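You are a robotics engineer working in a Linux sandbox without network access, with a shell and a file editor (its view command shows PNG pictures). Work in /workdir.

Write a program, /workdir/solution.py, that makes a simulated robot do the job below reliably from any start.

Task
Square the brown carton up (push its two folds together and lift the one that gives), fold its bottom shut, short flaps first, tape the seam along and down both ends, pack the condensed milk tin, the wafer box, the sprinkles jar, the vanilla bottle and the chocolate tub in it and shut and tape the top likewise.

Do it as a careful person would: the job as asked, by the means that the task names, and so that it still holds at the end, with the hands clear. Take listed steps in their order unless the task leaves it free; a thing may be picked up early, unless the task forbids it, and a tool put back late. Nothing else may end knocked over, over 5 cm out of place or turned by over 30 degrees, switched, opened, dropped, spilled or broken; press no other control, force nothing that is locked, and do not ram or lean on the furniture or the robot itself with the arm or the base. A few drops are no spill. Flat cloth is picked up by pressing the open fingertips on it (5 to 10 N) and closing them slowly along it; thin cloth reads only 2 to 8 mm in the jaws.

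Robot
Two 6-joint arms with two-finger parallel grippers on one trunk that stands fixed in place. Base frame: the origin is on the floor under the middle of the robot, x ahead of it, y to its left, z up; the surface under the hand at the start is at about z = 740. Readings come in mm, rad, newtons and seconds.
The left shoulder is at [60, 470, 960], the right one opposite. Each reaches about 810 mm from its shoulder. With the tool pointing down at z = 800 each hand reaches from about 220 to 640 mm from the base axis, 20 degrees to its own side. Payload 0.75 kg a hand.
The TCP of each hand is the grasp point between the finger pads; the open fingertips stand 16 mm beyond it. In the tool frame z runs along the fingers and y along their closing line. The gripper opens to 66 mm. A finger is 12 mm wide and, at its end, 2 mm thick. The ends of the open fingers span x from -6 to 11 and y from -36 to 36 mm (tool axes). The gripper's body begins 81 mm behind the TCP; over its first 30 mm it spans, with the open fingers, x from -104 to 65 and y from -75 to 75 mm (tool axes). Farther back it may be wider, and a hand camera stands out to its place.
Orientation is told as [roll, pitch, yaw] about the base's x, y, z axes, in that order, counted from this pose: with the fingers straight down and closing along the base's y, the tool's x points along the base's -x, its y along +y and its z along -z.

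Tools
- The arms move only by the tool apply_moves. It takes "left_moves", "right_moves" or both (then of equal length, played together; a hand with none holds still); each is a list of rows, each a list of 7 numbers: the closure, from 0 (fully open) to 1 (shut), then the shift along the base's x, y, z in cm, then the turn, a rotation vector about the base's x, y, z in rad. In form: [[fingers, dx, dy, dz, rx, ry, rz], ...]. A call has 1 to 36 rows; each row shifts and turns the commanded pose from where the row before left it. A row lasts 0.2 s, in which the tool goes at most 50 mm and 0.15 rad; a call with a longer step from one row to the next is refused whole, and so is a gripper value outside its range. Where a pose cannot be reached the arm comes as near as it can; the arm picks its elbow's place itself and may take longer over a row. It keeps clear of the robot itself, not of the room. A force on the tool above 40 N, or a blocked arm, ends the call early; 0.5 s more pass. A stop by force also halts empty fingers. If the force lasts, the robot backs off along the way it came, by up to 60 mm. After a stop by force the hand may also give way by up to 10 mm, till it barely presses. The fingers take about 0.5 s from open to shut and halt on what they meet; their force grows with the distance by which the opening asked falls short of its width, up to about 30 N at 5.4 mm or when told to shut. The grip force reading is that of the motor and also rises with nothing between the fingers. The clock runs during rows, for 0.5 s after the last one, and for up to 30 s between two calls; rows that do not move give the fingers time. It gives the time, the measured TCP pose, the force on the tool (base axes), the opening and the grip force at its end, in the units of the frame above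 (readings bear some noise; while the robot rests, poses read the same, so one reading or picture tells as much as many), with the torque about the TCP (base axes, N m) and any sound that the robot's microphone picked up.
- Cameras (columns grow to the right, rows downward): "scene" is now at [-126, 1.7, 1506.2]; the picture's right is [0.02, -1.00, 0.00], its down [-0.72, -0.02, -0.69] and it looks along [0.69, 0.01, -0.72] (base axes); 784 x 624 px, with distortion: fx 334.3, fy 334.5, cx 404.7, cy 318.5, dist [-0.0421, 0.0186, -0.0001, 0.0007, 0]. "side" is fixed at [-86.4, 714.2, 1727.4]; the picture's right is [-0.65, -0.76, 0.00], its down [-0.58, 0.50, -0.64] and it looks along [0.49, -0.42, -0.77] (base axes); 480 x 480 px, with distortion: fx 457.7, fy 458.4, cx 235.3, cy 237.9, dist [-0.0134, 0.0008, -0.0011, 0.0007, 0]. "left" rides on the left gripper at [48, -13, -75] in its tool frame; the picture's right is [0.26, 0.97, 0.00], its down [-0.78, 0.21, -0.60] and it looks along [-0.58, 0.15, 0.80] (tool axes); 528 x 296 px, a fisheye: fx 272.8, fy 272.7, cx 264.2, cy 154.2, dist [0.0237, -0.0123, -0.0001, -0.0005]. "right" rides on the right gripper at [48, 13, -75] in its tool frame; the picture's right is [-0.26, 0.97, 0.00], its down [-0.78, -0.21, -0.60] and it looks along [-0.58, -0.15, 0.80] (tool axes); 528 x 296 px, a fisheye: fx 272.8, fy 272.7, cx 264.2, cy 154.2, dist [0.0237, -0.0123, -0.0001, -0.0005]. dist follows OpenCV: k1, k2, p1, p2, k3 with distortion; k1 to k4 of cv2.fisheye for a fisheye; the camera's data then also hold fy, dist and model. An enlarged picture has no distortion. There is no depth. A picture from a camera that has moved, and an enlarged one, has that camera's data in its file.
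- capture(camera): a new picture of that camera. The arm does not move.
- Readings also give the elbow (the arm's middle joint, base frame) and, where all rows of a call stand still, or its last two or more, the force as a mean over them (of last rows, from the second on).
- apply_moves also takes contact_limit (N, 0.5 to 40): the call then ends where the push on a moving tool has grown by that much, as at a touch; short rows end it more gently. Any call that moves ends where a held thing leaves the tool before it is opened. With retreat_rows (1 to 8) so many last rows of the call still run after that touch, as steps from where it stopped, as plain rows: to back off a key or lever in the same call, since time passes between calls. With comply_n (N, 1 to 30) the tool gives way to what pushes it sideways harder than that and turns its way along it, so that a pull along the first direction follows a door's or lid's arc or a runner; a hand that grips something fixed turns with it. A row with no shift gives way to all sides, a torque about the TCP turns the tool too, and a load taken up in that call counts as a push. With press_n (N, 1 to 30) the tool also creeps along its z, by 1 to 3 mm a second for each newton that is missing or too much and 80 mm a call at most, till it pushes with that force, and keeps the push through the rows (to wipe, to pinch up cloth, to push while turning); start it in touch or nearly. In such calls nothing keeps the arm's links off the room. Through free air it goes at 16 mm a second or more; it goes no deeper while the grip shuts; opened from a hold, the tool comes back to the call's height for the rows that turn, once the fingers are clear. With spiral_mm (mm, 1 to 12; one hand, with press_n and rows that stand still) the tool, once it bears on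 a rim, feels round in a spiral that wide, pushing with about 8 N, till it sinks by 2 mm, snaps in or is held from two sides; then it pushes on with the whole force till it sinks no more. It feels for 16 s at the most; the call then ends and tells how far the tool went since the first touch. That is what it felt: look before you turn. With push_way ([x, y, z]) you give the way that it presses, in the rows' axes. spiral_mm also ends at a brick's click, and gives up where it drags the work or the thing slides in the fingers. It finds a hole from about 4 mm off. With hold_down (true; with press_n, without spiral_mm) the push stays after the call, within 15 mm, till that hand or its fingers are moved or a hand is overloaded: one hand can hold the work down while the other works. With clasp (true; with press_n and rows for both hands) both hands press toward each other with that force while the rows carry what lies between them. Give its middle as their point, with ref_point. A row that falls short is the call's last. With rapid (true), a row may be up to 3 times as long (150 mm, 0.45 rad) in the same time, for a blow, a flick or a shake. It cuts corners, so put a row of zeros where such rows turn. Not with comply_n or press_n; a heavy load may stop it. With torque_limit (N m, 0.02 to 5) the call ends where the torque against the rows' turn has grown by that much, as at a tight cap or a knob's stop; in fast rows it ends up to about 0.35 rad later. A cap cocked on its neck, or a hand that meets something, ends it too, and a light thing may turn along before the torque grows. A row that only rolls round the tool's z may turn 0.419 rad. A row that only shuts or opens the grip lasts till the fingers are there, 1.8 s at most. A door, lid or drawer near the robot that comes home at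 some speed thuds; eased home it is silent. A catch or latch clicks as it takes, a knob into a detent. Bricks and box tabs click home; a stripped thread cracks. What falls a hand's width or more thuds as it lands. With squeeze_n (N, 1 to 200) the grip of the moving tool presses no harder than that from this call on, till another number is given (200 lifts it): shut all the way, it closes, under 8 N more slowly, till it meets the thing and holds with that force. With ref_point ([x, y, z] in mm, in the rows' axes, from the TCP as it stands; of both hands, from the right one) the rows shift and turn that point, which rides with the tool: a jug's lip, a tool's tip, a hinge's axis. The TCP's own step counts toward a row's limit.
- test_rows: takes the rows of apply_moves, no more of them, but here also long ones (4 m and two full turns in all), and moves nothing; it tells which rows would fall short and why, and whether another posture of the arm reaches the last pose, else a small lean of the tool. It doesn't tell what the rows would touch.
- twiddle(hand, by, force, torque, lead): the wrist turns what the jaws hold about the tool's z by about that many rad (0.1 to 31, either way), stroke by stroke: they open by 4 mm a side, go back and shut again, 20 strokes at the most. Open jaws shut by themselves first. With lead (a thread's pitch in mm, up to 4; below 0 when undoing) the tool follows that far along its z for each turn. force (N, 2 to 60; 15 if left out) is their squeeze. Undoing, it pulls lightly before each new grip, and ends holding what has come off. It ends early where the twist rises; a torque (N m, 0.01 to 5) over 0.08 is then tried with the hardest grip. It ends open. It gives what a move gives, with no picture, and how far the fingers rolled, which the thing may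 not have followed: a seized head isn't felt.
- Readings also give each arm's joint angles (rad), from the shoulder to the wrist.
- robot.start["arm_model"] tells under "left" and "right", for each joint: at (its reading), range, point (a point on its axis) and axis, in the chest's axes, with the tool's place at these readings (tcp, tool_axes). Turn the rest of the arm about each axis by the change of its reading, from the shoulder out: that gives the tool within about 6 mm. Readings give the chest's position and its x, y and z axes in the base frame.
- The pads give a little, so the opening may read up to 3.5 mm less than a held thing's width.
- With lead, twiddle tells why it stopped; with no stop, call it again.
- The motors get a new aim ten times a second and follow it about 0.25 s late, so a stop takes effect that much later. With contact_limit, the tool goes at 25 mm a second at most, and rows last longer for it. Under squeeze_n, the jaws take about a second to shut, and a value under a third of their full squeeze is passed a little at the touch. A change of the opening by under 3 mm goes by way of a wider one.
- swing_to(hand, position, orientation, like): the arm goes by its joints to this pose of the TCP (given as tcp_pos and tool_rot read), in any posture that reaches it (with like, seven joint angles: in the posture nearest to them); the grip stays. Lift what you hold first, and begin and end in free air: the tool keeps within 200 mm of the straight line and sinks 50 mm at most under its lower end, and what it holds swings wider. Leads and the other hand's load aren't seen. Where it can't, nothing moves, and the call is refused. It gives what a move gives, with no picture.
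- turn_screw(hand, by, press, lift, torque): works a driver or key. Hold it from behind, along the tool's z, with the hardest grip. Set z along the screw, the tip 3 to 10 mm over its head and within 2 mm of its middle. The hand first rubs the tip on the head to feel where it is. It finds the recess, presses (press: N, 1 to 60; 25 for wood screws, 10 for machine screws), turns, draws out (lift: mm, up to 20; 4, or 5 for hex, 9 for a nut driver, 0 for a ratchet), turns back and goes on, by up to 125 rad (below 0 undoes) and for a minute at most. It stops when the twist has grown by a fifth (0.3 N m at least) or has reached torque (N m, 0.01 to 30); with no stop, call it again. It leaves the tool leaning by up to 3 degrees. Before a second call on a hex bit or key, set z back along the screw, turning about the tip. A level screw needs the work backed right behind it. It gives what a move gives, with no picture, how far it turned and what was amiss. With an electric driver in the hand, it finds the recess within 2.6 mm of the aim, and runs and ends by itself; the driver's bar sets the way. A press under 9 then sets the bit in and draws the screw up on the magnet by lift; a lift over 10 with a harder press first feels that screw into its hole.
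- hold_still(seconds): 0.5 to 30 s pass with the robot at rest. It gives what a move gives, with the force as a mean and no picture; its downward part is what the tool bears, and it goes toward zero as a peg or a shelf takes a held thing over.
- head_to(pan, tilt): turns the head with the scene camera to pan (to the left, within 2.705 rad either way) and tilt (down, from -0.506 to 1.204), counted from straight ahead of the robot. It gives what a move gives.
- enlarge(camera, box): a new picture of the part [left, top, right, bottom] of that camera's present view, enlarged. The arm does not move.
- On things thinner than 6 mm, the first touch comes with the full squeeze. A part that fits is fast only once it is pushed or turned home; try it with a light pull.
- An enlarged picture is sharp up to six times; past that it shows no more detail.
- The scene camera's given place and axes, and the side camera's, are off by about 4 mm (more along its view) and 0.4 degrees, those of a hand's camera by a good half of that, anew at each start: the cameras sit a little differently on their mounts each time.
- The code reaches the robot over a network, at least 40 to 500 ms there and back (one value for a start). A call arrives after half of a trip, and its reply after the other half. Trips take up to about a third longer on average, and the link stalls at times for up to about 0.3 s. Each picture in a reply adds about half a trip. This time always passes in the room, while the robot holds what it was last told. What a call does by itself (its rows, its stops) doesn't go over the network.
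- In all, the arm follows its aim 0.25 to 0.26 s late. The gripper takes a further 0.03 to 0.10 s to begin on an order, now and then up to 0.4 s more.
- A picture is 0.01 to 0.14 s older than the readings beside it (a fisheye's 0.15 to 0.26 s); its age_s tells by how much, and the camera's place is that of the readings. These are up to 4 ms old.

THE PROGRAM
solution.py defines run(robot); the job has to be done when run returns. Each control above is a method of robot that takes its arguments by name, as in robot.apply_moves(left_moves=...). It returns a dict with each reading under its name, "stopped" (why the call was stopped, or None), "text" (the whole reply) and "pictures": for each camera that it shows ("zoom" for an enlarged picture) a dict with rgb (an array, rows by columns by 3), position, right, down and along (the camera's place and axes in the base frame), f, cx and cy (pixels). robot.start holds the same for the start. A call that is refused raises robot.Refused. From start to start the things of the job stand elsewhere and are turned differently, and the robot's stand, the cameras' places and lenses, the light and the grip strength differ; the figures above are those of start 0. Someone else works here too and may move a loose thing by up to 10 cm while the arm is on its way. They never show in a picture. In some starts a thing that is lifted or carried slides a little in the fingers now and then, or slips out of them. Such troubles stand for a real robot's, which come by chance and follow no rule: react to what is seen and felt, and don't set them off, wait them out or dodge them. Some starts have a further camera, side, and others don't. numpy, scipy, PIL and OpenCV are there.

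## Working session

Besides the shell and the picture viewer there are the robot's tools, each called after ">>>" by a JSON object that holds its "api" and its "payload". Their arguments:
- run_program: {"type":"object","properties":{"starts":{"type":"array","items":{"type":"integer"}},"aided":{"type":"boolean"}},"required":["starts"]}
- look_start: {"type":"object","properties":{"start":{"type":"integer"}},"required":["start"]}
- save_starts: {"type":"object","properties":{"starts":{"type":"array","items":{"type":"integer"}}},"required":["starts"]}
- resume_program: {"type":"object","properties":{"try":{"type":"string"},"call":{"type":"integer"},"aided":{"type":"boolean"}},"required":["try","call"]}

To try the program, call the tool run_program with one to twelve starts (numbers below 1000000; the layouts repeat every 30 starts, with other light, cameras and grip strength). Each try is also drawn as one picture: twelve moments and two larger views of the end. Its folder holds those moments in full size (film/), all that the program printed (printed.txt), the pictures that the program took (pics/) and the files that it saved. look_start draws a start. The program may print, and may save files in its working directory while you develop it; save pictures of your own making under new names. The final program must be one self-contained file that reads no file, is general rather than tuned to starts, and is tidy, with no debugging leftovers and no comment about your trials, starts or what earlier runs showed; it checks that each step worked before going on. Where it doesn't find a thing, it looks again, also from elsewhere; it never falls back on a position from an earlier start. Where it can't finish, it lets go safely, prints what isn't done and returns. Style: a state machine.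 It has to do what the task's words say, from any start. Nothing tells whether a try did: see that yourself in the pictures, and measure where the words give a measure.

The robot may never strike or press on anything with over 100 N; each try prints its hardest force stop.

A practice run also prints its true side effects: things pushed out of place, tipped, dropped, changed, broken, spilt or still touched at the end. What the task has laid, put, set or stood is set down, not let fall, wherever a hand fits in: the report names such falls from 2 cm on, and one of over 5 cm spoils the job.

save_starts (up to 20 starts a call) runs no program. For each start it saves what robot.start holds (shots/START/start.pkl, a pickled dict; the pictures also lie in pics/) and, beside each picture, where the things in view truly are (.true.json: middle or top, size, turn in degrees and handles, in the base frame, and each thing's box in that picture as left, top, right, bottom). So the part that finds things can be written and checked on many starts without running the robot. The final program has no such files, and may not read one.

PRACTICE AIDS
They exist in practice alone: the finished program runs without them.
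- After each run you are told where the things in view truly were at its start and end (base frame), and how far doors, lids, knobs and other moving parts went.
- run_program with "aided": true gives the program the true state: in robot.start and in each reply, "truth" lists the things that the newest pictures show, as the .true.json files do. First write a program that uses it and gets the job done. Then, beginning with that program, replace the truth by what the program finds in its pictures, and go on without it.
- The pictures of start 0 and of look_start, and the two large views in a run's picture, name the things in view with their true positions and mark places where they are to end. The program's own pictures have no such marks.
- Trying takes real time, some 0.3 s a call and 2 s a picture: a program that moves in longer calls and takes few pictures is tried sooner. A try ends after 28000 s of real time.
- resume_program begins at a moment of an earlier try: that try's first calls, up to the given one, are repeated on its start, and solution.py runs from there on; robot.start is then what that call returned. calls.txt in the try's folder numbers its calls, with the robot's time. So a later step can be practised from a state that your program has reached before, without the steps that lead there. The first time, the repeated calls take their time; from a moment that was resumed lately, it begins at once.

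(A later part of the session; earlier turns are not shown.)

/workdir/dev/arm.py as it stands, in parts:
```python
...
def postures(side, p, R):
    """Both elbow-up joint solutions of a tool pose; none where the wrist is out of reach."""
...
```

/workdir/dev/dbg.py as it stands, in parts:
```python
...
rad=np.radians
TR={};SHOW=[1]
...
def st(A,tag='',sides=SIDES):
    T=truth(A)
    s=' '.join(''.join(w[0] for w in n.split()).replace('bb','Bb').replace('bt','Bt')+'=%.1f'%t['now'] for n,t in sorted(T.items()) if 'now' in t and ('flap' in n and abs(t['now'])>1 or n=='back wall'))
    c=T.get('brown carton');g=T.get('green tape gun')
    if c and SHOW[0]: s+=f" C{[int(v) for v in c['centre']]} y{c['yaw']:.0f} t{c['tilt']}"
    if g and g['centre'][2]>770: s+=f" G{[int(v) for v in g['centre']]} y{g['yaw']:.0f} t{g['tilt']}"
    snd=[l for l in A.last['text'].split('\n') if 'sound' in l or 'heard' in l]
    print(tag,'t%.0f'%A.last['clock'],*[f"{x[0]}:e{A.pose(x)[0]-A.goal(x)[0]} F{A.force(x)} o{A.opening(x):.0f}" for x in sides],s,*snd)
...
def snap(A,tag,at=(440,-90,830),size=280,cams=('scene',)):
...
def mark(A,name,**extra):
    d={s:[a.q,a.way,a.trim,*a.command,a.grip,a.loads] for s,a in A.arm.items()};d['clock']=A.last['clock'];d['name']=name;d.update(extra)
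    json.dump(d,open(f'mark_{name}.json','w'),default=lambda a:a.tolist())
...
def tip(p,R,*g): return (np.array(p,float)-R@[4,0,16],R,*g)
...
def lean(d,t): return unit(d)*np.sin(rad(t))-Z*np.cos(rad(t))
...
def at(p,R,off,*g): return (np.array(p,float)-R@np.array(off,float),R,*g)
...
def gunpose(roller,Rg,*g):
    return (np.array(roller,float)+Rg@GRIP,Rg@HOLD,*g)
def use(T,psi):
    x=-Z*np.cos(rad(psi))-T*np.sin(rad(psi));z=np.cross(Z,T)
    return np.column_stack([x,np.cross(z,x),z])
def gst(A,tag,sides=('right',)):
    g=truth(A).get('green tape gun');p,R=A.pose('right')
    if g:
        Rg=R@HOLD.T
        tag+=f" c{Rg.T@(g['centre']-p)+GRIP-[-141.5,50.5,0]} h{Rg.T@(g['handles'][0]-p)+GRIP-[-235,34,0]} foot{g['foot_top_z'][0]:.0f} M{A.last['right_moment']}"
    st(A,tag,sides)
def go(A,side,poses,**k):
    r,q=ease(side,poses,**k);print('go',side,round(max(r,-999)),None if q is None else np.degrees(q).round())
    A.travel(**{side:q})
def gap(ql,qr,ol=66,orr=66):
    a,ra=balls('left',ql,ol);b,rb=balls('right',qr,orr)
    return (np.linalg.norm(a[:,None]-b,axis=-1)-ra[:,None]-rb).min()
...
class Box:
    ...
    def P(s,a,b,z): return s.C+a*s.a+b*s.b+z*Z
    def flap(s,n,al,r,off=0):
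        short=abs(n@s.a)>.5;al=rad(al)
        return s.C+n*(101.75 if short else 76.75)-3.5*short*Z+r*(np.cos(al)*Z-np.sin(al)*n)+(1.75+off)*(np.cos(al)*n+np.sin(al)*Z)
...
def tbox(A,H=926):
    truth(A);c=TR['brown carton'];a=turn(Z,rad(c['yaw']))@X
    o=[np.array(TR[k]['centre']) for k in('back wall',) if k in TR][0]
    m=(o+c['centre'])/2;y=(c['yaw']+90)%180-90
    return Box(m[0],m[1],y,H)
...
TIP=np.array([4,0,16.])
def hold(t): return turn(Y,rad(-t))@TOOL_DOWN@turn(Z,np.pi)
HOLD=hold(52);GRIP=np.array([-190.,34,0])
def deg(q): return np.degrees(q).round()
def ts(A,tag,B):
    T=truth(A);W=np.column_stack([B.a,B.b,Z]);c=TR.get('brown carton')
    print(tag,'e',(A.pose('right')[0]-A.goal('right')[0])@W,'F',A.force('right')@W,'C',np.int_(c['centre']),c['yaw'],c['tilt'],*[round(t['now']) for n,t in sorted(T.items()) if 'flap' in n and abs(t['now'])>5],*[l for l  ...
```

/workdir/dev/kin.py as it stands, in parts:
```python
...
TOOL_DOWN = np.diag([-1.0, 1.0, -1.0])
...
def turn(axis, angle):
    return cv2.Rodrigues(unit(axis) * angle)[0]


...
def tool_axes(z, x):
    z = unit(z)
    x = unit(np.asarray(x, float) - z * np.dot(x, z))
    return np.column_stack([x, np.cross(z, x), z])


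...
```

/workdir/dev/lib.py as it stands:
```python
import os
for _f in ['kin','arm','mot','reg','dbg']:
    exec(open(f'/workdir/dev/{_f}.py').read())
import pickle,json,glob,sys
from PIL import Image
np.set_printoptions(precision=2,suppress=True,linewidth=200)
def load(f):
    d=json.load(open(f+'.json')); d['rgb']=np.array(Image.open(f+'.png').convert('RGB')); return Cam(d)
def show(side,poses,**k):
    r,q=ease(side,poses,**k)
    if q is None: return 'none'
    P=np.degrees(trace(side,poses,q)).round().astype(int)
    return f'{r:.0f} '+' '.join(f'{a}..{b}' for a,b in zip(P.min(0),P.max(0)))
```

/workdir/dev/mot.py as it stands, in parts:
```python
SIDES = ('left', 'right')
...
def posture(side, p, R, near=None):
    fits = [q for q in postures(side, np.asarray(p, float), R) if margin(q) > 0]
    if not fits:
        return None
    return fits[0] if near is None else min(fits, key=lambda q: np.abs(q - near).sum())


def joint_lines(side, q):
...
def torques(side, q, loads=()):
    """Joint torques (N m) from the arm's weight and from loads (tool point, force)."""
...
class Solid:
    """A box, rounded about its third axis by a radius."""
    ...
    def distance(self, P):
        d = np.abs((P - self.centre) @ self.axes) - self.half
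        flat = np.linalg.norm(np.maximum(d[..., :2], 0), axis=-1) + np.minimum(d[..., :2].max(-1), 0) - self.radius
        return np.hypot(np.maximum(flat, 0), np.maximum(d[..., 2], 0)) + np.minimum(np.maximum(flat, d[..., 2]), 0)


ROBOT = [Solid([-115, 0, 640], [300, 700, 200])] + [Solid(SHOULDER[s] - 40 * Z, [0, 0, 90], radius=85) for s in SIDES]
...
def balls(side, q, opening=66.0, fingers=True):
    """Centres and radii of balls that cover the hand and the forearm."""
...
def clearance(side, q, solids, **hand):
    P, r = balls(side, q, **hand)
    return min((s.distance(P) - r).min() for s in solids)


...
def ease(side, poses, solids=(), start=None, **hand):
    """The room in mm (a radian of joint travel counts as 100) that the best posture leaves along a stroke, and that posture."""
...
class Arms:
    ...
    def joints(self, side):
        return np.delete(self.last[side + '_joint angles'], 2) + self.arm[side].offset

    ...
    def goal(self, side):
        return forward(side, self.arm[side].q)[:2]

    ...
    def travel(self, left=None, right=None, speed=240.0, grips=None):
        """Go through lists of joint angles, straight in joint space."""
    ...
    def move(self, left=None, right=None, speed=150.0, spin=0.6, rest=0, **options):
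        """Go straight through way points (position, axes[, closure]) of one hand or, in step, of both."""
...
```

View /workdir/v/a.jpg

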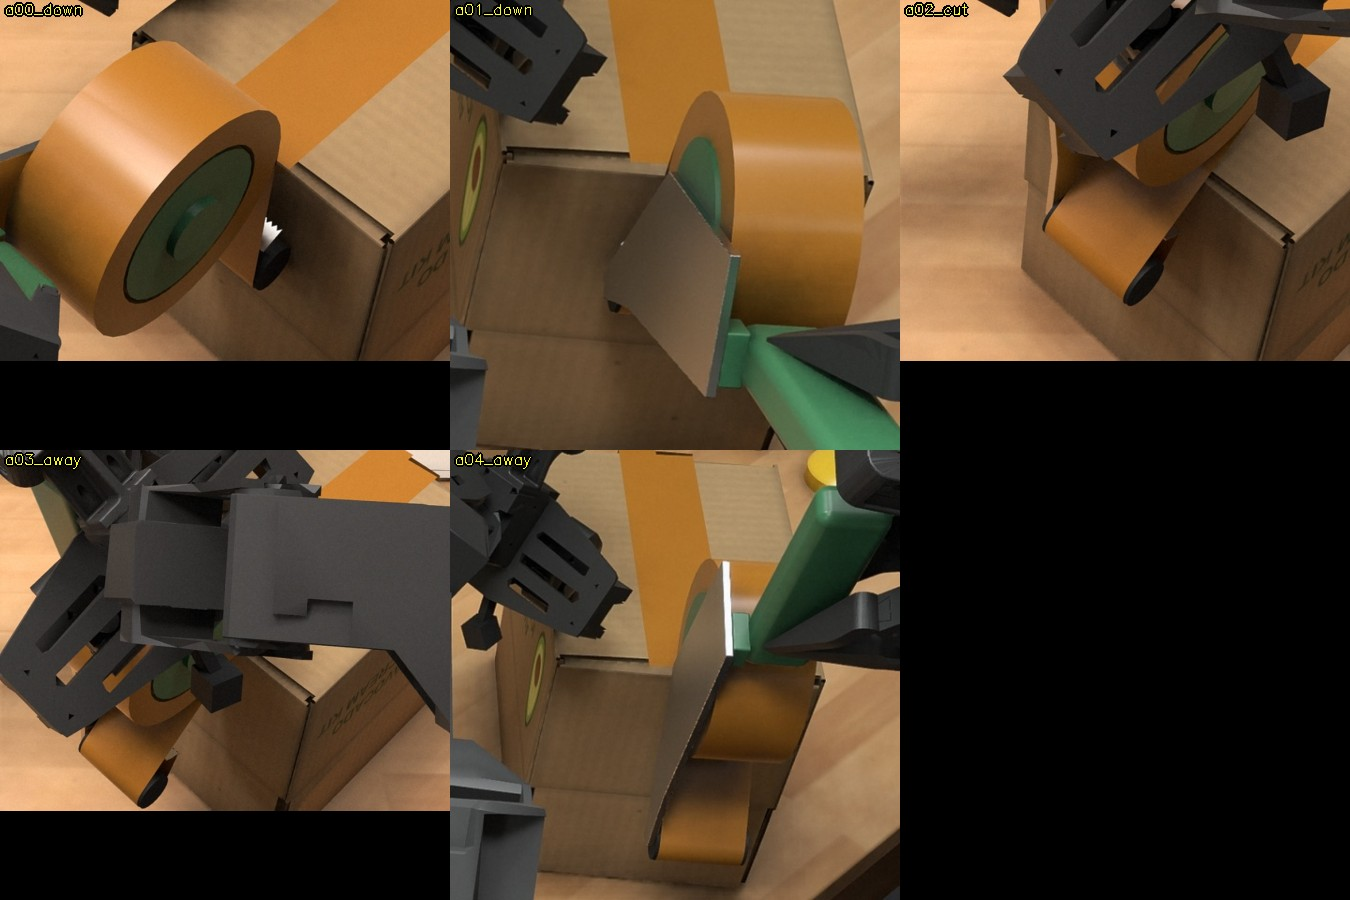

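```bash
cd /workdir
cat > dev/f6.py <<'E'
from lib import *
for side in SIDES:
    D=[];seen=set()
    for f in sorted(glob.glob('/workdir/runs/0[234]*/log.pkl')):
        for r in pickle.load(open(f,'rb')):
            if len(r)<7 or r[0]!=side or tuple(r[2]) in seen:continue
            seen.add(tuple(r[2]));s,cmd,q,F,M,way,qg=r
            qc=posture(s,*cmd,q)
            if qc is None or np.abs(qc-q).max()>.2 or abs(q[4])<.3:continue
            ax,pts,p,R=joint_lines(s,q)
            tau=((np.cross(p-pts,F)/1000+M)*ax).sum(1)
            D.append((q-qc,tau,torques(s,q),way))
    D=np.array(D);print(side,len(D))
    for j in range(6):
        Xm=np.column_stack([D[:,1,j],D[:,2,j],np.ones(len(D)),D[:,3,j]]);y=D[:,0,j]*1e3
        c=least_squares(lambda c:Xm@c-y,np.zeros(4),loss='soft_l1').x
        print(j,c,'mad',np.median(np.abs(Xm@c-y)).round(2),'sd y',y.std().round(1),'tau sd',D[:,1,j].std().round(2))
E
cd dev; python3 f6.py
```

```text
left 339
0 [  4.97 -53.13  -0.3   -2.88] mad 2.66 sd y 9.6 tau sd 1.47
1 [  3.02   2.23   5.16 -19.4 ] mad 3.98 sd y 22.1 tau sd 2.73
2 [ 2.61  1.62 -0.85 -4.11] mad 3.71 sd y 11.7 tau sd 2.52
3 [10.96  7.23 -0.73 -3.46] mad 3.49 sd y 9.2 tau sd 0.51
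4 [ 0.36  6.36 -1.39 -4.27] mad 3.3 sd y 6.8 tau sd 1.38
5 [55.97 -6.72 -0.46 -4.28] mad 3.32 sd y 10.2 tau sd 0.11
right 383
0 [ 4.38 -5.91 -1.28 -1.86] mad 2.7 sd y 9.0 tau sd 1.49
1 [  3.45   2.11   6.97 -16.98] mad 3.53 sd y 20.9 tau sd 2.15
2 [ 2.28  2.02 -2.41 -3.88] mad 2.54 sd y 10.1 tau sd 2.24
3 [11.33 11.74 -0.05 -3.15] mad 3.17 sd y 10.7 tau sd 0.6
4 [ 1.05  7.34 -1.71 -4.55] mad 3.39 sd y 7.3 tau sd 1.21
5 [ 58.48 -10.68  -2.18  -4.27] mad 3.85 sd y 11.8 tau sd 0.14
```

```bash
cd /workdir && cat > dev/e23.py <<'E'
GRIP=np.array([-196.5,40,0])
def exp(A):
    A.arm['right'].loads=[(HOLD.T@([-125,45,0]-GRIP),-7*Z)]
    A.move(right=(None,None));B=tbox(A,927);a,b=B.a,B.b
    g=lambda x,z,psi=0:gunpose(B.P(x,-3,z),use(-a,psi))
    A.move(right=[g(140,-62,-30),g(122,-62,-30)],speed=80);ts(A,'near',B)
    A.move(right=g(96,-62,-30),speed=30,rest=1);ts(A,'in',B)
    A.move(right=g(96,-14,-30),speed=30);ts(A,'up',B)
    A.move(right=[g(103,-2,-30),g(108,10,-28),g(105,16,-25),g(96,13,-20),g(85,7,-15)],speed=25);ts(A,'edge',B)
    A.move(right=g(0,7,0),speed=40);ts(A,'mid',B)
    A.arm['left'].loads=[];p=A.goal('left')[0]
    A.move(left=[(p+10*Z,None)],speed=30);ts(A,'L up',B);A.move(left=(p+40*Z-30*a,None));ts(A,'L off',B)
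    d=turn(Z,rad(-50))@a;RL=tool_axes(lean(d,55),-d)
    A.move(left=[tip(B.P(-70,80,40),RL,1),tip(B.P(-10,55,30),RL)]);A.move(left=tip(B.P(-10,55,5),RL),speed=30)
    A.arm['left'].loads=[(TIP,24*Z)];A.move(left=(None,None));ts(A,'L on',B);B=tbox(A,927);a,b=B.a,B.b;mark(A,'half')
    A.move(right=[g(-50,7,20),g(-95,7,40)],speed=40);ts(A,'-95',B)
    A.move(right=[g(-108,10,45),g(-120,8,50),g(-120,-4,58)],speed=30,spin=.3);ts(A,'corner',B)
    A.move(right=g(-103,-6,58),speed=30);ts(A,'in',B)
    for z in(-25,-44,-62):A.move(right=g(-103,z,58),speed=30);ts(A,'down',B)
    for psi in(45,38,32):
        A.move(right=g(-106,-62,psi),spin=.3);ts(A,f'psi{psi}',B)
    A.move(right=[g(-150,-60,32),g(-150,60,20)],speed=80);ts(A,'away',B);gst(A,'')
    A.arm['left'].loads=[];A.move(left=[tip(B.P(-10,55,30),RL),tip(B.P(-120,200,80),RL,0)])
    Rg=turn(Z,rad(7));G=np.array([445,-399,769.])-Rg@[-141.5,50.5,0];p=G+Rg@[-190,34,0]
    R=min((Rg@turn(X,rad(s))@hold(43) for s in(7,-7)),key=lambda R:postures('right',p,R)[1][5])
    q=postures('right',p+70*Z,R)[1];q1=postures('right',p+220*Z,R)[1];q1[3:]=q[3:];q2=q1.copy();q2[5]+=.6
    A.move(right=g(160,60,0));snap(A,'taped',B.P(0,0,-30),150,('scene','side'))
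    A.travel(right=[q2,q1,q]);print(deg(A.joints('right')));gst(A,'over')
    A.move(right=(p+6*Z,R),speed=40);A.arm['right'].loads=[];A.move(right=(p,R));gst(A,'set')
    A.move(right=(p,R,.2),rest=2);A.move(right=(p+70*Z,R));gst(A,'free');print(TR['green tape gun'])
    RV=tool_axes(lean(-a,20),a)
    A.travel(right=[q1,q2,posture('right',B.P(200,0,10),RV)],grips={'right':0});Image.fromarray(A.robot.capture(camera='right')['pictures']['right']['rgb']).save('a9.jpg');mark(A,'taped')
E
dev/mk e23.py 39 gun
```

```text
/workdir/runs/039_start0 ['72', '143.9', 's', 'apply_moves'] 143.9
```

>>> {"api": "resume_program", "payload": {"try": "039_start0", "call": 72, "aided": true}}

```text
start 0: the program ran to its end; ended at 219 s after 34 calls; force stops 0; side effects: none; picture: runs/045_start0/film.png
truly, at the start (base frame, mm): brown carton middle [493.0, -44.0, 742.0], turned -94.0 degrees; condensed milk tin middle [359.0, 205.0, 773.0], turned -3.0 degrees; brown carton inside top [444.0, -40.0, 818.0], turned -94.0 degrees; wafer box middle [442.0, 154.0, 780.0], turned 74.0 degrees; sprinkles jar middle [618.0, 144.0, 777.0], turned -4.0 degrees; vanilla bottle middle [548.0, 143.0, 781.0], turned 172.0 degrees; chocolate tub middle [643.0, 233.0, 767.0], turned 63.0 degrees; brown carton left bottom flap middle [405.0, -12.0, 748.0], turned to 0.0 degrees (shut 90.0, open 0.0); brown carton front bottom flap middle [399.0, -37.0, 742.0], turned to 0.0 degrees (shut 90.0, open 0.0); brown carton back bottom flap middle [388.0, -186.0, 751.0], turned to 0.0 degrees (shut 90.0, open 0.0); brown carton left wall middle [495.0, -19.0, 748.0], turned to 2.0 degrees (shut 90.0, open 0.0); brown carton back wall middle [481.0, -193.0, 751.0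], turned to 178.0 degrees (shut 90.0, open 0.0); brown carton left top flap middle [585.0, -26.0, 748.0], turned to 0.0 degrees (shut 90.0, open 0.0); brown carton front top flap middle [587.0, -51.0, 742.0], turned to 0.0 degrees (shut 90.0, open 0.0); brown carton back top flap middle [575.0, -201.0, 751.0], turned to 0.0 degrees (shut 90.0, open 0.0); yellow pudding basin middle [465.0, 510.0, 776.0], turned -90.0 degrees
truly, at the end (base frame, mm): brown carton middle [337.0, -203.0, 871.0], turned -45.0 degrees; condensed milk tin middle [359.0, 205.0, 773.0], turned -3.0 degrees; brown carton inside top [391.0, -149.0, 921.0], turned -45.0 degrees; wafer box middle [442.0, 154.0, 780.0], turned 74.0 degrees; sprinkles jar middle [618.0, 144.0, 777.0], turned -4.0 degrees; vanilla bottle middle [548.0, 143.0, 781.0], turned 172.0 degrees; chocolate tub middle [643.0, 233.0, 767.0], turned 63.0 degrees; brown carton right wall middle [466.0, -223.0, 871.0], turned to 87.4 degrees (shut 90.0, open 0.0); brown carton right bottom flap middle [440.0, -195.0, 923.0], turned to 90.0 degrees (shut 90.0, open 0.0); brown carton right top flap middle [465.0, -223.0, 782.0], turned to 0.6 degrees (shut 90.0, open 0.0); brown carton back bottom flap middle [423.0, -126.0, 927.0], turned to 90.3 degrees (shut 90.0, open 0.0); brown carton front bottom flap middle [364.0, -176.0, 927.0], turned to 90.2 degrees (shut 90.0, open 0.0); green tape gun middle [449.0, -398.0, 769.0], turned 6.0 degrees; brown carton back wall middle [450.0, -99.0, 871.0], turned to 92.6 degrees (shut 90.0, open 0.0); brown carton left bottom flap middle [348.0, -107.0, 923.0], turned to 90.0 degrees (shut 90.0, open 0.0); brown carton left wall middle [322.0, -79.0, 871.0], turned to 87.4 degrees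 (shut 90.0, open 0.0)
truly, parts that move: brown carton left bottom flap turns from 90 (shut) to 0 (open) degrees: 0 at the start, 0 to 90 on the way, 90 at the end; brown carton front bottom flap turns from 90 (shut) to 0 (open) degrees: 0 at the start, 0 to 90.3 on the way, 90.2 at the end; brown carton back bottom flap turns from 90 (shut) to 0 (open) degrees: 0 at the start, 0 to 90.3 on the way, 90.3 at the end; brown carton left wall turns from 90 (shut) to 0 (open) degrees: 2 at the start, 2 to 87.4 on the way, 87.4 at the end; brown carton back wall turns from 90 (shut) to 0 (open) degrees: 178 at the start, 92.6 to 178 on the way, 92.6 at the end; brown carton left top flap turns from 90 (shut) to 0 (open) degrees: 0 at the start, -1.3 to 0 on the way, -1.2 at the end; brown carton front top flap turns from 90 (shut) to 0 (open) degrees: 0 at the start, 0 to 0 on the way, 0 at the end; brown carton back top flap turns from 90 (shut) to 0 (open) degrees: 0 at the start, 0 to 0.1 on the way, 0.1 at the end
```

```bash
cd /workdir && dev/last 3 520
```

```text
/workdir/runs/045_start0
near e [-0.6 -0. 1.7] F [8.4 7.1 -4.7] C [337 -203 871] -45.0 90 90 90 90 90
in e [9.2 -3.4 1.7] F [11.2 4.8 -3.4] C [337 -203 871] -45.0 90 90 90 90 90
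up e [8.3 -2.6 2.9] F [5.5 0.7 -8.5] C [337 -203 871] -45.0 90 90 90 90 90 heard: rip
edge e [9.1 -3.9 11.5] F [9.3 6. 4.3] C [337 -203 871] -45.0 90 90 90 90 90 heard: rip
mid e [0.8 -0.9 7.4] F [1.1 5. 3.3] C [337 -203 871] -45.0 90 90 90 90 90 heard: rip, rip, rip
L up e [0.3 -0.9 7.4] F [1.6 4. 2. ] C [337 -203 871] -45.0 90 90 90 90 90
L off e [0.3 -1.2 8.3] F [1.7 4.2 1.3] C [337 -203 871] -45.0 90 90 90 90 90
L on e [-0.4 -1.7 7.2] F [1.6 3. -1.4] C [337 -203 871] -45.0 90 90 90 90 90
-95 e [-0.3 0.6 2.5] F [5.3 -5. -5.7] C [337 -203 871] -45.0 90 90 90 90 90 heard: rip, rip, rip
corner e [-0.4 0. 0.9] F [6.9 -5.7 -5.1] C [337 -203 871] -45.0 90 90 90 90 90
in e [-5.5 -1.6 2.6] F [-10.2 5.7 -4. ] C [337 -203 871] -45.0 90 90 90 90 90 heard: snap, rip
down e [-5.2 -0.6 -1.7] F [-4.5 -0.2 -2.8] C [337 -203 871] -45.0 90 90 90 90 90
down e [-4.2 -1.6 -2. ] F [-4.3 -0.4 -0.8] C [337 -203 871] -45.0 90 90 90 90 90 heard: rip
down e [-4.3 -1.5 -1.4] F [-3.8 0.1 -1.7] C [337 -203 871] -45.0 90 90 90 90 90
psi45 e [-2.6 -1.2 0.1] F [-7.6 5.4 -4.4] C [337 -203 871] -45.0 90 90 90 90 90
psi38 e [-7.8 -2.6 4.3] F [-11. 6. -1.8] C [337 -203 871] -45.0 90 90 90 90 90
psi32 e [-10.4 -3.7 7.9] F [-12.1 4.9 1.2] C [337 -203 871] -45.0 90 90 90 90 90
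away e [-0.4 0.9 2.2] F [-0.7 1. -7.2] C [337 -203 871] -45.0 90 90 90 90 90 heard: snap
 c[-0. 2. 3.5] h[-1.1 6.9 6.4] foot974 M[0.25, 0.03, 0.02] t192 r:e[0.4 0.9 2.2] F[0.2 1.2 -7.2] o22 Bbf=90.3 bw=92.6 fbf=90.2 lbf=90.0 rbf=90.0 C[337, -203, 871] y-45 t90 G[284, -49, 1140] y-37 t93 heard: snap
[3. 4. 151. -25. -19. -155.]
over c[-3.7 7.1 -2.6] h[-3.9 9.8 1.8] foot765 M[-0.17, 0.4, -0.05] t206 r:e[0.7 -2. 0.3] F[1.3 1. -0.7] o22 C[337, -203, 871] y-45 t90 G[447, -398, 831] y7 t13
set c[-5.6 9.2 7.2] h[-4.8 9. -7. ] foot735 M[-0.33, 0.33, -0.01] t210 r:e[3. -0.3 1.4] F[-5.1 0.1 10.5] o22 C[337, -203, 871] y-45 t90 G[449, -396, 773] y7 t6
free c[9.4 -2.2 -60.1] h[9.9 -2.1 -72.8] foot740 M[0.01, -0.12, 0.01] t212 r:e[-1.4 -0.4 -2.1] F[1.2 -0.2 -5.2] o53 C[337, -203, 871] y-45 t90
{'name': 'green tape gun', 'centre': [449.0, -398.0, 769.0], 'size': [307.0, 125.0, 58.0], 'yaw': 6.0, 'tilt': 0, 'foot_top_z': [740.0, 798.0], 'handles': [[358.0, -426.0, 769.0]]}
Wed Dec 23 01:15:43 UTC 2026
```

View /workdir/v/a.jpg

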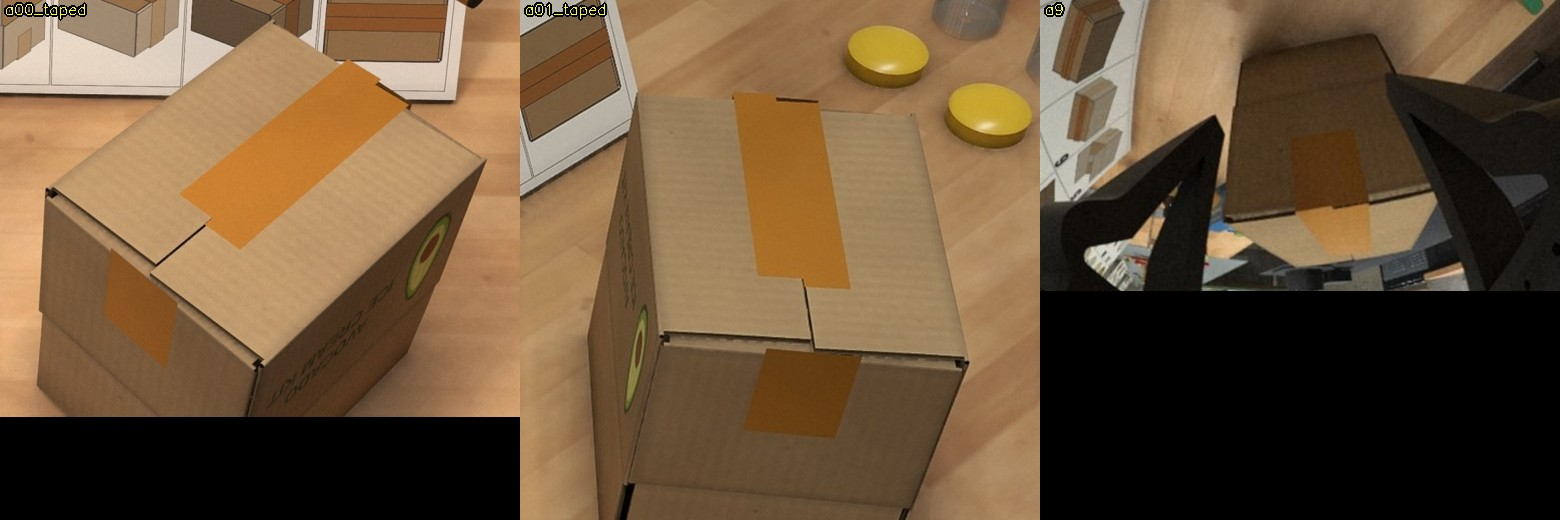

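```bash
cd /workdir
cat > dev/e24.py <<'E'
def flipL(B,z,rho,pen,lam=32):
    R=turn(B.a,rad(rho))@tool_axes(B.a,-Z)@turn(Y,rad(lam*np.cos(rad(rho))/.82))
    return at(B.P(-103.5+pen,0,z),R,[5,0,16],0)
def flipR(B,z,pen):
    d=turn(Z,rad(-35))@-B.a
    return tip(B.P(106-pen,0,z),tool_axes(lean(d,58),-d),1)
def plan(B,s):
    mid=lambda t:Box(*(B.C[:2]*(1-t)+t*np.array([380,-50])),-45+7*t,740)
    K=[(0,200,145,-40),(0,115,145,-20),(0,115,145,10),(0,165,145,10)]+[(t,165,145-180*t,10) for t in np.linspace(0,1,13)[1:]]+[(1,90,-35,10),(1,72,-35,10),(1,72,-35,-15),(1,200,-35,-40)]
    return [flipL(mid(t),z,s*r,p) for t,z,r,p in K],[flipR(mid(t),z,p) for t,z,r,p in K]
def exp(A):
    A.move(right=(None,None));B=tbox(A,927)
    s=max((1,-1),key=lambda s:ease('left',plan(B,s)[0])[0]);L,R=plan(B,s)
    go(A,'right',R);go(A,'left',L)
    A.move(left=L[1],right=R[1]);A.move(left=L[2],right=R[2],speed=30);st(A,'clasp')
    A.move(left=L[3],right=R[3],speed=60);st(A,'lift')
    A.move(left=L[4:10],right=R[4:10],speed=60);st(A,'half');snap(A,'half',B.P(0,30,-30),230)
    A.move(left=L[10:16],right=R[10:16],speed=60);st(A,'over');snap(A,'over',B.P(0,30,-30),230)
    A.move(left=L[16:18],right=R[16:18],speed=40);st(A,'set')
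    A.move(left=L[18],right=R[18],speed=40);A.move(left=L[19],right=R[19]);st(A,'free',[]);mark(A,'flipped')
    for k in(0,1):
        B=tbox(A,852.7);n=(B.b,-B.a)[k]
        RL=tool_axes(lean(-n,10)+.2*B.a*(1-k),(-B.b,-B.a)[k]);RR=tool_axes(lean(n,10),(-B.b,-B.a)[k])
        f=lambda n,R,al,off=0,r=52:tip(B.flap(n,al,r,-3.5-4*np.cos(rad(al))-off),R,0)
        go(A,'left',[f(n,RL,0,22,110),f(n,RL,0,22),f(n,RL,-90)]);go(A,'right',[f(-n,RR,0,22,110),f(-n,RR,0,22),f(-n,RR,-90)]);print(gap(A.joints('left'),A.joints('right')))
        def mv(w,**k):A.move(left=[f(n,RL,*x) for x in w],right=[f(-n,RR,*x) for x in w],**k)
        mv([(0,22)]);mv([(al,) for al in(-15,-30,-45)],speed=50);st(A,'45',[])
        mv([(al,) for al in(-60,-75,-90,-105)],speed=50);st(A,'105')
        mv([(al,) for al in(-115,-130)],speed=50);st(A,'130')
        mv([(-90,10),(-45,20),(-20,20,120)]);st(A,'rest',[])
    A.move(left=([250,250,1050],TOOL_DOWN),right=([380,-400,1050],TOOL_DOWN));snap(A,'open',B.C,230);mark(A,'open')
E
cat > dev/t3.py <<'E'
from lib import *
exec(open('e24.py').read())
T=[Solid([500,0,700],[300,900,40])]
for s in(1,-1):
    L,R=plan(Box(393,-151,-45,927),s);print(show('left',L,solids=T),'|',show('right',R,solids=T))
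E
cd dev; python3 t3.py; ./mk e24.py 45 taped
```

```text
-34 64..82 4..39 98..133 0..107 -64..-14 -147..36 | 38 5..23 28..48 72..99 59..68 66..81 -128..-107
-49 63..87 17..43 87..119 5..106 -63..-13 -97..88 | 38 5..23 28..48 72..99 59..68 66..81 -128..-107
/workdir/runs/045_start0 ['105', '218.5', 's', 'apply_moves'] 218.5
```

```bash
cd /workdir/dev; cat > t3.py <<'E'
from lib import *
exec(open('e24.py').read())
T=[Solid([500,0,700],[300,900,40])]
for s in(1,-1):
    L,R=plan(Box(393,-151,-45,927),s);q=ease('left',L)[1]
    for k in (0,1,2,3,6,9,12,15,16,17,18,19):
        q=posture('left',*L[k][:2],q);P,r=balls('left',q);d=ROBOT[0].distance(P)-r
        print(k,deg(q),round(clearance('left',q,T)),round(d.min()),d.argmin(),P[d.argmin()].round())
E
python3 t3.py
```

```text
0 [  67.   17.  114.    8.  -16. -147.] 163 61 8 [172.  61. 931.]
1 [  66.   32.  111.    3.  -27. -142.] 77 -24 8 [187.  47. 846.]
2 [  65.   35.  104.   -0.  -23. -140.] 76 -6 8 [208.  26. 846.]
3 [  65.   28.  103.   -0.  -16. -140.] 126 31 8 [208.  26. 896.]
6 [  72.   37.  111.   26.  -59. -113.] 85 21 8 [165. -21. 891.]
9 [  82.   36.  100.   76.  -59. -102.] 114 18 4 [203. -16. 875.]
12 [ 75.  22. 104. 107. -34. -93.] 162 77 12 [216.  41. 925.]
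15 [ 64.  16. 124.  13. -25.  30.] 143 73 12 [215.  72. 922.]
16 [ 64.  29. 125.   9. -38.  35.] 68 17 12 [215.  72. 847.]
17 [ 64.  32. 124.   9. -40.  36.] 50 16 12 [215.  72. 829.]
18 [ 66.  30. 129.  11. -44.  35.] 50 -3 12 [196.  87. 829.]
19 [ 68.   4. 133.  26. -22.  20.] 178 97 7 [239. 154. 945.]
0 [ 83.  27.  98.  96. -50.  75.] 162 61 8 [181.  70. 931.]
1 [ 81.  39.  95.  87. -48.  88.] 76 -18 8 [195.  55. 846.]
2 [ 79.  43.  87.  89. -47.  83.] 76 2 8 [216.  34. 846.]
3 [ 79.  37.  87.  95. -47.  74.] 126 34 8 [216.  34. 896.]
6 [ 77.  39. 106.  47. -63.  75.] 85 21 7 [225. -15. 852.]
9 [ 64.  27. 119.   6. -43.  54.] 114 67 12 [223.  24. 912.]
12 [ 69.  18. 110. -85.  17. 111.] 162 83 12 [221.  47. 930.]
15 [ 81.  26. 106. -87.  54.  85.] 143 49 4 [187.   7. 910.]
16 [ 81.  37. 106. -94.  54.  98.] 68 -19 4 [187.   7. 835.]
17 [ 81.  39. 105. -96.  54. 101.] 50 -19 4 [187.   7. 817.]
18 [ 84.  37. 110. -96.  55. 104.] 50 -39 4 [167.  22. 817.]
19 [ 87.  17. 113. -82.  58.  83.] 178 79 14 [187.  33. 933.]
```

```bash
cd /workdir/dev; python3 - <<'E'
s=open('e24.py').read()
head='''def grasp(c,yaw,side,rho,pitch,pen,s,hy=-70):
    a=turn(Z,rad(yaw))@X;h=turn(Z,rad(hy))@X;k=1 if side=='left' else -1
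    R=turn(h,rad(rho))@tool_axes(k*h,-s*Z);up=np.sign(R[2,1]) if pitch else 0
    R=turn(np.cross(Z,k*h),rad(pitch))@R
    return at(c-k*a*(103.5-pen)+33*abs(up)*Z,R,[5,33*up,16],0)
def plan(B,side,s,hy=-70):
    c0=B.P(0,0,-68);c1=np.array([380,-50,810.]);m=np.array([390,-110,950.])
    K=[(c0+110*Z,-45,-90,40,-30),(c0,-45,-90,40,-20),(c0,-45,-90,40,10),(c0+50*Z,-55,-90,30,10),(m,hy,-90,0,10)]+[(m,hy,r,0,10) for r in range(-60,91,30)]+[(c1+70*Z,-55,90,30,10),(c1+20*Z,-38,90,40,10),(c1,-38,90,40,10),(c1,-38,90,40,-20),(c1+130*Z,-38,90,40,-30)]
    return [grasp(c,y,side,r,p,n,s,hy) for c,y,r,p,n in K]
def exp(A):
    A.move(right=(None,None));B=tbox(A,927)
    L,R=plan(B,'left',1),plan(B,'right',-1)
    go(A,'right',R);go(A,'left',L)
    A.move(left=L[1],right=R[1]);A.move(left=L[2],right=R[2],speed=30);st(A,'clasp')
    A.move(left=L[3:5],right=R[3:5],speed=60,spin=.4);st(A,'lift')
    A.move(left=L[5:8],right=R[5:8],speed=60);st(A,'half');snap(A,'half',B.P(0,30,0),230)
    A.move(left=L[8:11],right=R[8:11],speed=60);st(A,'over');snap(A,'over',B.P(0,30,0),230)
    A.move(left=L[11:14],right=R[11:14],speed=50,spin=.4);st(A,'set')
    A.move(left=L[14],right=R[14],speed=40);A.move(left=L[15],right=R[15]);st(A,'free',[]);mark(A,'flipped')
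'''
open('e24.py','w').write(head+s[s.index('    for k in(0,1):'):])
E
cat > t3.py <<'E'
from lib import *
exec(open('e24.py').read())
T=[Solid([500,0,700],[300,900,100])]
for hy in(-70,-80):
 for side in SIDES:
  for s in(1,-1):print(hy,side,s,show(side,plan(Box(393,-151,-45,927),side,s,hy),solids=T))
E
python3 t3.py
```

```text
-70 left 1 none
-70 left -1 none
-70 right 1 -17 6..22 31..46 71..99 -132..-98 -98..-66 -46..161
-70 right -1 -7 6..22 29..48 67..99 48..82 67..98 -45..159
-80 left 1 none
-80 left -1 none
-80 right 1 -17 5..23 25..41 82..113 -130..-91 -91..-56 -53..163
-80 right -1 -7 5..23 23..42 79..113 50..89 57..91 -52..162
```

```bash
cd /workdir/dev; cat > t3.py <<'E'
from lib import *
exec(open('e24.py').read())
T=[Solid([500,0,700],[300,900,40])]
for hy in(-70,-55):
  for p in plan(Box(393,-151,-45,927),'left',1,hy)[::]:print([deg(q) for q in postures('left',*p[:2])][1],end='')
  print()
for hy in(-50,-55,-60,-85,-90):
 for side in SIDES:
  for s in(1,-1):print(hy,side,s,show(side,plan(Box(393,-151,-45,927),side,s,hy),solids=T))
E
python3 t3.py
```

```text
[  63.   12.  103. -160.  -16. -114.][ 62.  25. 107. -71.  -6. 156.][  61.   29.  100. -102.   -7. -173.][ 59.  24. 105. -51. -13. 134.][ 51.  28. 117. -22. -57. 103.][ 52.  28. 117. -22. -57.  73.][ 52.  28. 117. -22. -56.  43.][ 52.  27. 117. -22. -56.  12.][ 53.  27. 117. -21. -56. -18.][ 53.  28. 117. -21. -57. -48.][ 53.  28. 117. -20. -57. -79.][ 53.  16. 128. -35. -26. -67.][ 58.  21. 123. -34. -16. -65.][ 58.  24. 123. -28. -19. -70.][ 60.  21. 130. -21. -22. -77.][  61.   -0.  126. -125.   -8.   30.]
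[ 70.  12. 102. 144. -20. -46.][ 69.  25. 107.  84. -11.  15.][ 68.  29. 100. 101. -10.  -3.][ 66.  24. 105.  49. -13.  47.][ 64.  27. 119.  11. -56.  84.][ 64.  27. 118.  11. -56.  54.][ 65.  27. 118.  12. -56.  23.][ 65.  27. 118.  12. -56.  -7.][ 65.  27. 118.  13. -56. -37.][ 66.  27. 118.  13. -56. -67.][ 66.  28. 118.  13. -56. -97.][  62.   15.  128.   16.  -24. -101.][  67.   21.  123.   34.  -16. -116.][  67.   24.  123.   29.  -19. -110.][  69.   21.  129.   30.  -22. -109.][ 70.   0. 125. 116. -13. 163.]
-50 left 1 none
-50 left -1 none
-50 right 1 none
-50 right -1 14 8..23 42..62 31..72 42..77 88..114 -31..155
-55 left 1 none
-55 left -1 none
-55 right 1 none
-55 right -1 22 7..23 39..58 43..77 43..77 82..109 -34..156
-60 left 1 none
-60 left -1 none
-60 right 1 none
-60 right -1 28 7..22 36..54 53..84 45..78 77..105 -38..157
-85 left 1 none
-85 left -1 none
-85 right 1 8 5..23 22..39 87..119 -128..-87 -88..-52 -56..165
-85 right -1 19 5..23 20..40 84..119 52..93 52..88 -55..164
-90 left 1 none
-90 left -1 none
-90 right 1 5 5..24 19..36 91..126 -127..-82 -86..-47 -60..166
-90 right -1 16 5..24 17..38 89..126 53..98 48..86 -59..166
```

```bash
cd /workdir/dev; sed -i "s/h=turn(Z,rad(hy))@X;k=/h=turn(Z,rad(yaw if side=='left' else hy))@X;k=/; s/def plan(B,side,s,hy=-70)/def plan(B,side,s,hy=-65)/; s/(c1+130\*Z,-38,90,40,-30)/(c1+70*Z,-38,90,40,-30)/" e24.py; cat > t3.py <<'E'
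from lib import *
exec(open('e24.py').read())
T=[Solid([500,0,700],[300,900,40])]
for side in SIDES:
  for s in(1,-1):print(side,s,show(side,plan(Box(393,-151,-45,927),side,s),solids=T))
E
python3 t3.py; sed -i "s/st(A,'free',\[\]);mark(A,'flipped')/st(A,'free',[])\n    A.travel(left=posture('left',[240,130,1020],TOOL_DOWN),right=posture('right',[480,-260,1020],TOOL_DOWN));mark(A,'flipped')/" e24.py; ./mk e24.py 45 taped
```

```text
left 1 -31 56..79 12..30 97..128 -11..130 -56..-13 -156..96
left -1 none
right 1 -4 6..22 35..49 66..92 -133..-100 -101..-71 -43..160
right -1 30 6..22 32..51 65..92 47..80 72..101 -41..158
/workdir/runs/045_start0 ['105', '218.5', 's', 'apply_moves'] 218.5
```

>>> {"api": "resume_program", "payload": {"try": "045_start0", "call": 105, "aided": true}}

```text
start 0: the program ran to its end; ended at 283 s after 25 calls; force stops 0; side effects: none; picture: runs/046_start0/film.png
truly, at the start (base frame, mm): brown carton middle [493.0, -44.0, 742.0], turned -94.0 degrees; condensed milk tin middle [359.0, 205.0, 773.0], turned -3.0 degrees; brown carton inside top [444.0, -40.0, 818.0], turned -94.0 degrees; wafer box middle [442.0, 154.0, 780.0], turned 74.0 degrees; sprinkles jar middle [618.0, 144.0, 777.0], turned -4.0 degrees; vanilla bottle middle [548.0, 143.0, 781.0], turned 172.0 degrees; chocolate tub middle [643.0, 233.0, 767.0], turned 63.0 degrees; brown carton left bottom flap middle [405.0, -12.0, 748.0], turned to 0.0 degrees (shut 90.0, open 0.0); brown carton front bottom flap middle [399.0, -37.0, 742.0], turned to 0.0 degrees (shut 90.0, open 0.0); brown carton back bottom flap middle [388.0, -186.0, 751.0], turned to 0.0 degrees (shut 90.0, open 0.0); brown carton left wall middle [495.0, -19.0,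 748.0], turned to 2.0 degrees (shut 90.0, open 0.0); brown carton back wall middle [481.0, -193.0, 751.0], turned to 178.0 degrees (shut 90.0, open 0.0); brown carton left top flap middle [585.0, -26.0, 748.0], turned to 0.0 degrees (shut 90.0, open 0.0); brown carton front top flap middle [587.0, -51.0, 742.0], turned to 0.0 degrees (shut 90.0, open 0.0); brown carton back top flap middle [575.0, -201.0, 751.0], turned to 0.0 degrees (shut 90.0, open 0.0); yellow pudding basin middle [465.0, 510.0, 776.0], turned -90.0 degrees
truly, at the end (base frame, mm): brown carton middle [412.0, 9.0, 797.0], turned -38.0 degrees; condensed milk tin middle [359.0, 205.0, 773.0], turned -3.0 degrees; brown carton inside top [364.0, -52.0, 748.0], turned -38.0 degrees; wafer box middle [442.0, 154.0, 780.0], turned 74.0 degrees; sprinkles jar middle [618.0, 144.0, 777.0], turned -4.0 degrees; vanilla bottle middle [548.0, 143.0, 781.0], turned 172.0 degrees; chocolate tub middle [643.0, 233.0, 767.0], turned 63.0 degrees; brown carton left top flap middle [286.0, 9.0, 887.0], turned to -0.9 degrees (shut 90.0, open 0.0); brown carton front top flap middle [433.0, 37.0, 867.0], turned to -68.4 degrees (shut 90.0, open 0.0); brown carton back top flap middle [300.0, -144.0, 866.0], turned to -70.2 degrees (shut 90.0, open 0.0); brown carton right top flap middle [447.0, -116.0, 887.0], turned to 0.6 degrees (shut 90.0, open 0.0); brown carton back wall middle [322.0, -116.0, 797.0], turned to 92.6 degrees (shut 90.0, open 0.0); brown carton left wall middle [287.0, 9.0, 797.0], turned to 87.4 degrees (shut 90.0, open 0.0); brown carton right wall middle [447.0, -117.0, 797.0], turned to 87.4 degrees (shut 90.0, open 0.0); brown carton left bottom flap middle [318.0, -13.0, 746.0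], turned to 89.8 degrees (shut 90.0, open 0.0); brown carton front bottom flap middle [388.0, -21.0, 742.0], turned to 90.1 degrees (shut 90.0, open 0.0)
truly, parts that move: brown carton left bottom flap turns from 90 (shut) to 0 (open) degrees: 0 at the start, 0 to 90 on the way, 89.8 at the end; brown carton front bottom flap turns from 90 (shut) to 0 (open) degrees: 0 at the start, 0 to 90.3 on the way, 90.1 at the end; brown carton back bottom flap turns from 90 (shut) to 0 (open) degrees: 0 at the start, 0 to 90.3 on the way, 90.1 at the end; brown carton left wall turns from 90 (shut) to 0 (open) degrees: 2 at the start, 2 to 87.4 on the way, 87.4 at the end; brown carton back wall turns from 90 (shut) to 0 (open) degrees: 178 at the start, 92.6 to 178 on the way, 92.6 at the end; brown carton left top flap turns from 90 (shut) to 0 (open) degrees: 0 at the start, -1.3 to 0 on the way, -0.9 at the end; brown carton front top flap turns from 90 (shut) to 0 (open) degrees: 0 at the start, -132.5 to 1.2 on the way, -68.4 at the end; brown carton back top flap turns from 90 (shut) to 0 (open) degrees: 0 at the start, -136.7 to 0.1 on the way, -70.2 at the end
```

```bash
cd /workdir && dev/last 3 450 | sed 's/bw=92.6//; s/[lrBf]bf=\(89\|90\).[0-9]//g'
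```

```text
/workdir/runs/046_start0
go right 30 [6. 33. 70. 47. 96. 158.]
go left -31 [74. 14. 100. 131. -29. -25.]
clasp t238 l:e[-9.4 -1.4 -0.4] F[-14.8 20.1 6.9] o64 r:e[12.4 -16.4 1.8] F[18.4 -11.7 -2.4] o64     ltf=-1.2  C[336, -208, 871] y-44 t90
lift t241 l:e[-0.7 1.2 -1.2] F[-5.9 11. 2.8] o66 r:e[10.9 -17.1 -0.8] F[6.9 -13.7 0.7] o66     ltf=-1.2  C[323, -145, 961] y-65 t89
half t245 l:e[2.4 4.5 -7. ] F[-1.9 9.2 -4.4] o66 r:e[12.5 -16.6 0.9] F[-0.2 -16. 2.1] o66    ftf=1.2  ltf=-1.2  C[381, -119, 873] y-64 t2
over t249 l:e[4.4 5.2 1.2] F[-6.5 15.9 5.5] o66 r:e[9.3 -16.9 -5.2] F[3.8 -16.6 -4.3] o66     ltf=-1.2  C[458, -81, 934] y-66 t90
STOP left hand out of reach, approached as far as the arm can: row 19 (row 19: the arm would meet the robot's body; short by 7.0 mm and 0.0 rad)
set t254 l:e[0. 0. 0.] F[-7.6 18.2 17.2] o64 r:e[0. 0. 0.] F[5. -11.7 4.2] o64    ltf=-1.2  C[420, 0, 801] y-39 t90
STOP left hand out of reach, approached as far as the arm can: row 3 (row 3: the arm would meet the robot's body; short by 8.0 mm and 0.0 rad)
free t256  ftf=1.2   C[414, 9, 797] y-38 t90
go left 40 [52. 41. 45. 7. 81. 103.]
go right 41 [54. 16. 84. -0. 69. 2.]
-12.662776795504342
45 t272  Btf=-28.0   ftf=-31.2 C[408, 5, 797] y-38 t90
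105 t274 l:e[-8.1 -6.5 15.4] F[-1.3 -2.1 7.8] o66 r:e[-7.5 10.4 6.7] F[-1.7 -1.6 8.9] o66  Btf=-99.5   ftf=-99.2  C[409, 5, 797] y-38 t90
130 t275 l:e[-3.7 -2.1 14.6] F[0.9 0.2 7.7] o66 r:e[-6.7 11.6 6.8] F[-3.5 -7.1 5.2] o66  Btf=-136.7   ftf=-132.5   C[411, 7, 797] y-39 t90
rest t277  Btf=-70.2   ftf=-68.4 C[412, 9, 797] y-38 t90
go left 38 [64. 32. 60. -4. 79. 27.]
go right 40 [41. 37. 52. 10. 93. 79.]
STOP stopped in row 8 (left hand): the arm was blocked (hand on the other arm); the commanded pose is now the measured one
 ~~^^^^^^^^^^^^^^^^^^^^^^^^^^^^^^^^^^^^^^^^^^^^^^^^^^^^^^^^^^
 File "solution.py", line 446, in go
 A.travel(**{side:q})
 ~~~~~~~~^^^^^^^^^^^^
 File "solution.py", line 329, in travel
 raise Trouble('an arm was stopped on its way')
<run_path>.Trouble: an arm was stopped on its way
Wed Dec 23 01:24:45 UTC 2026
```

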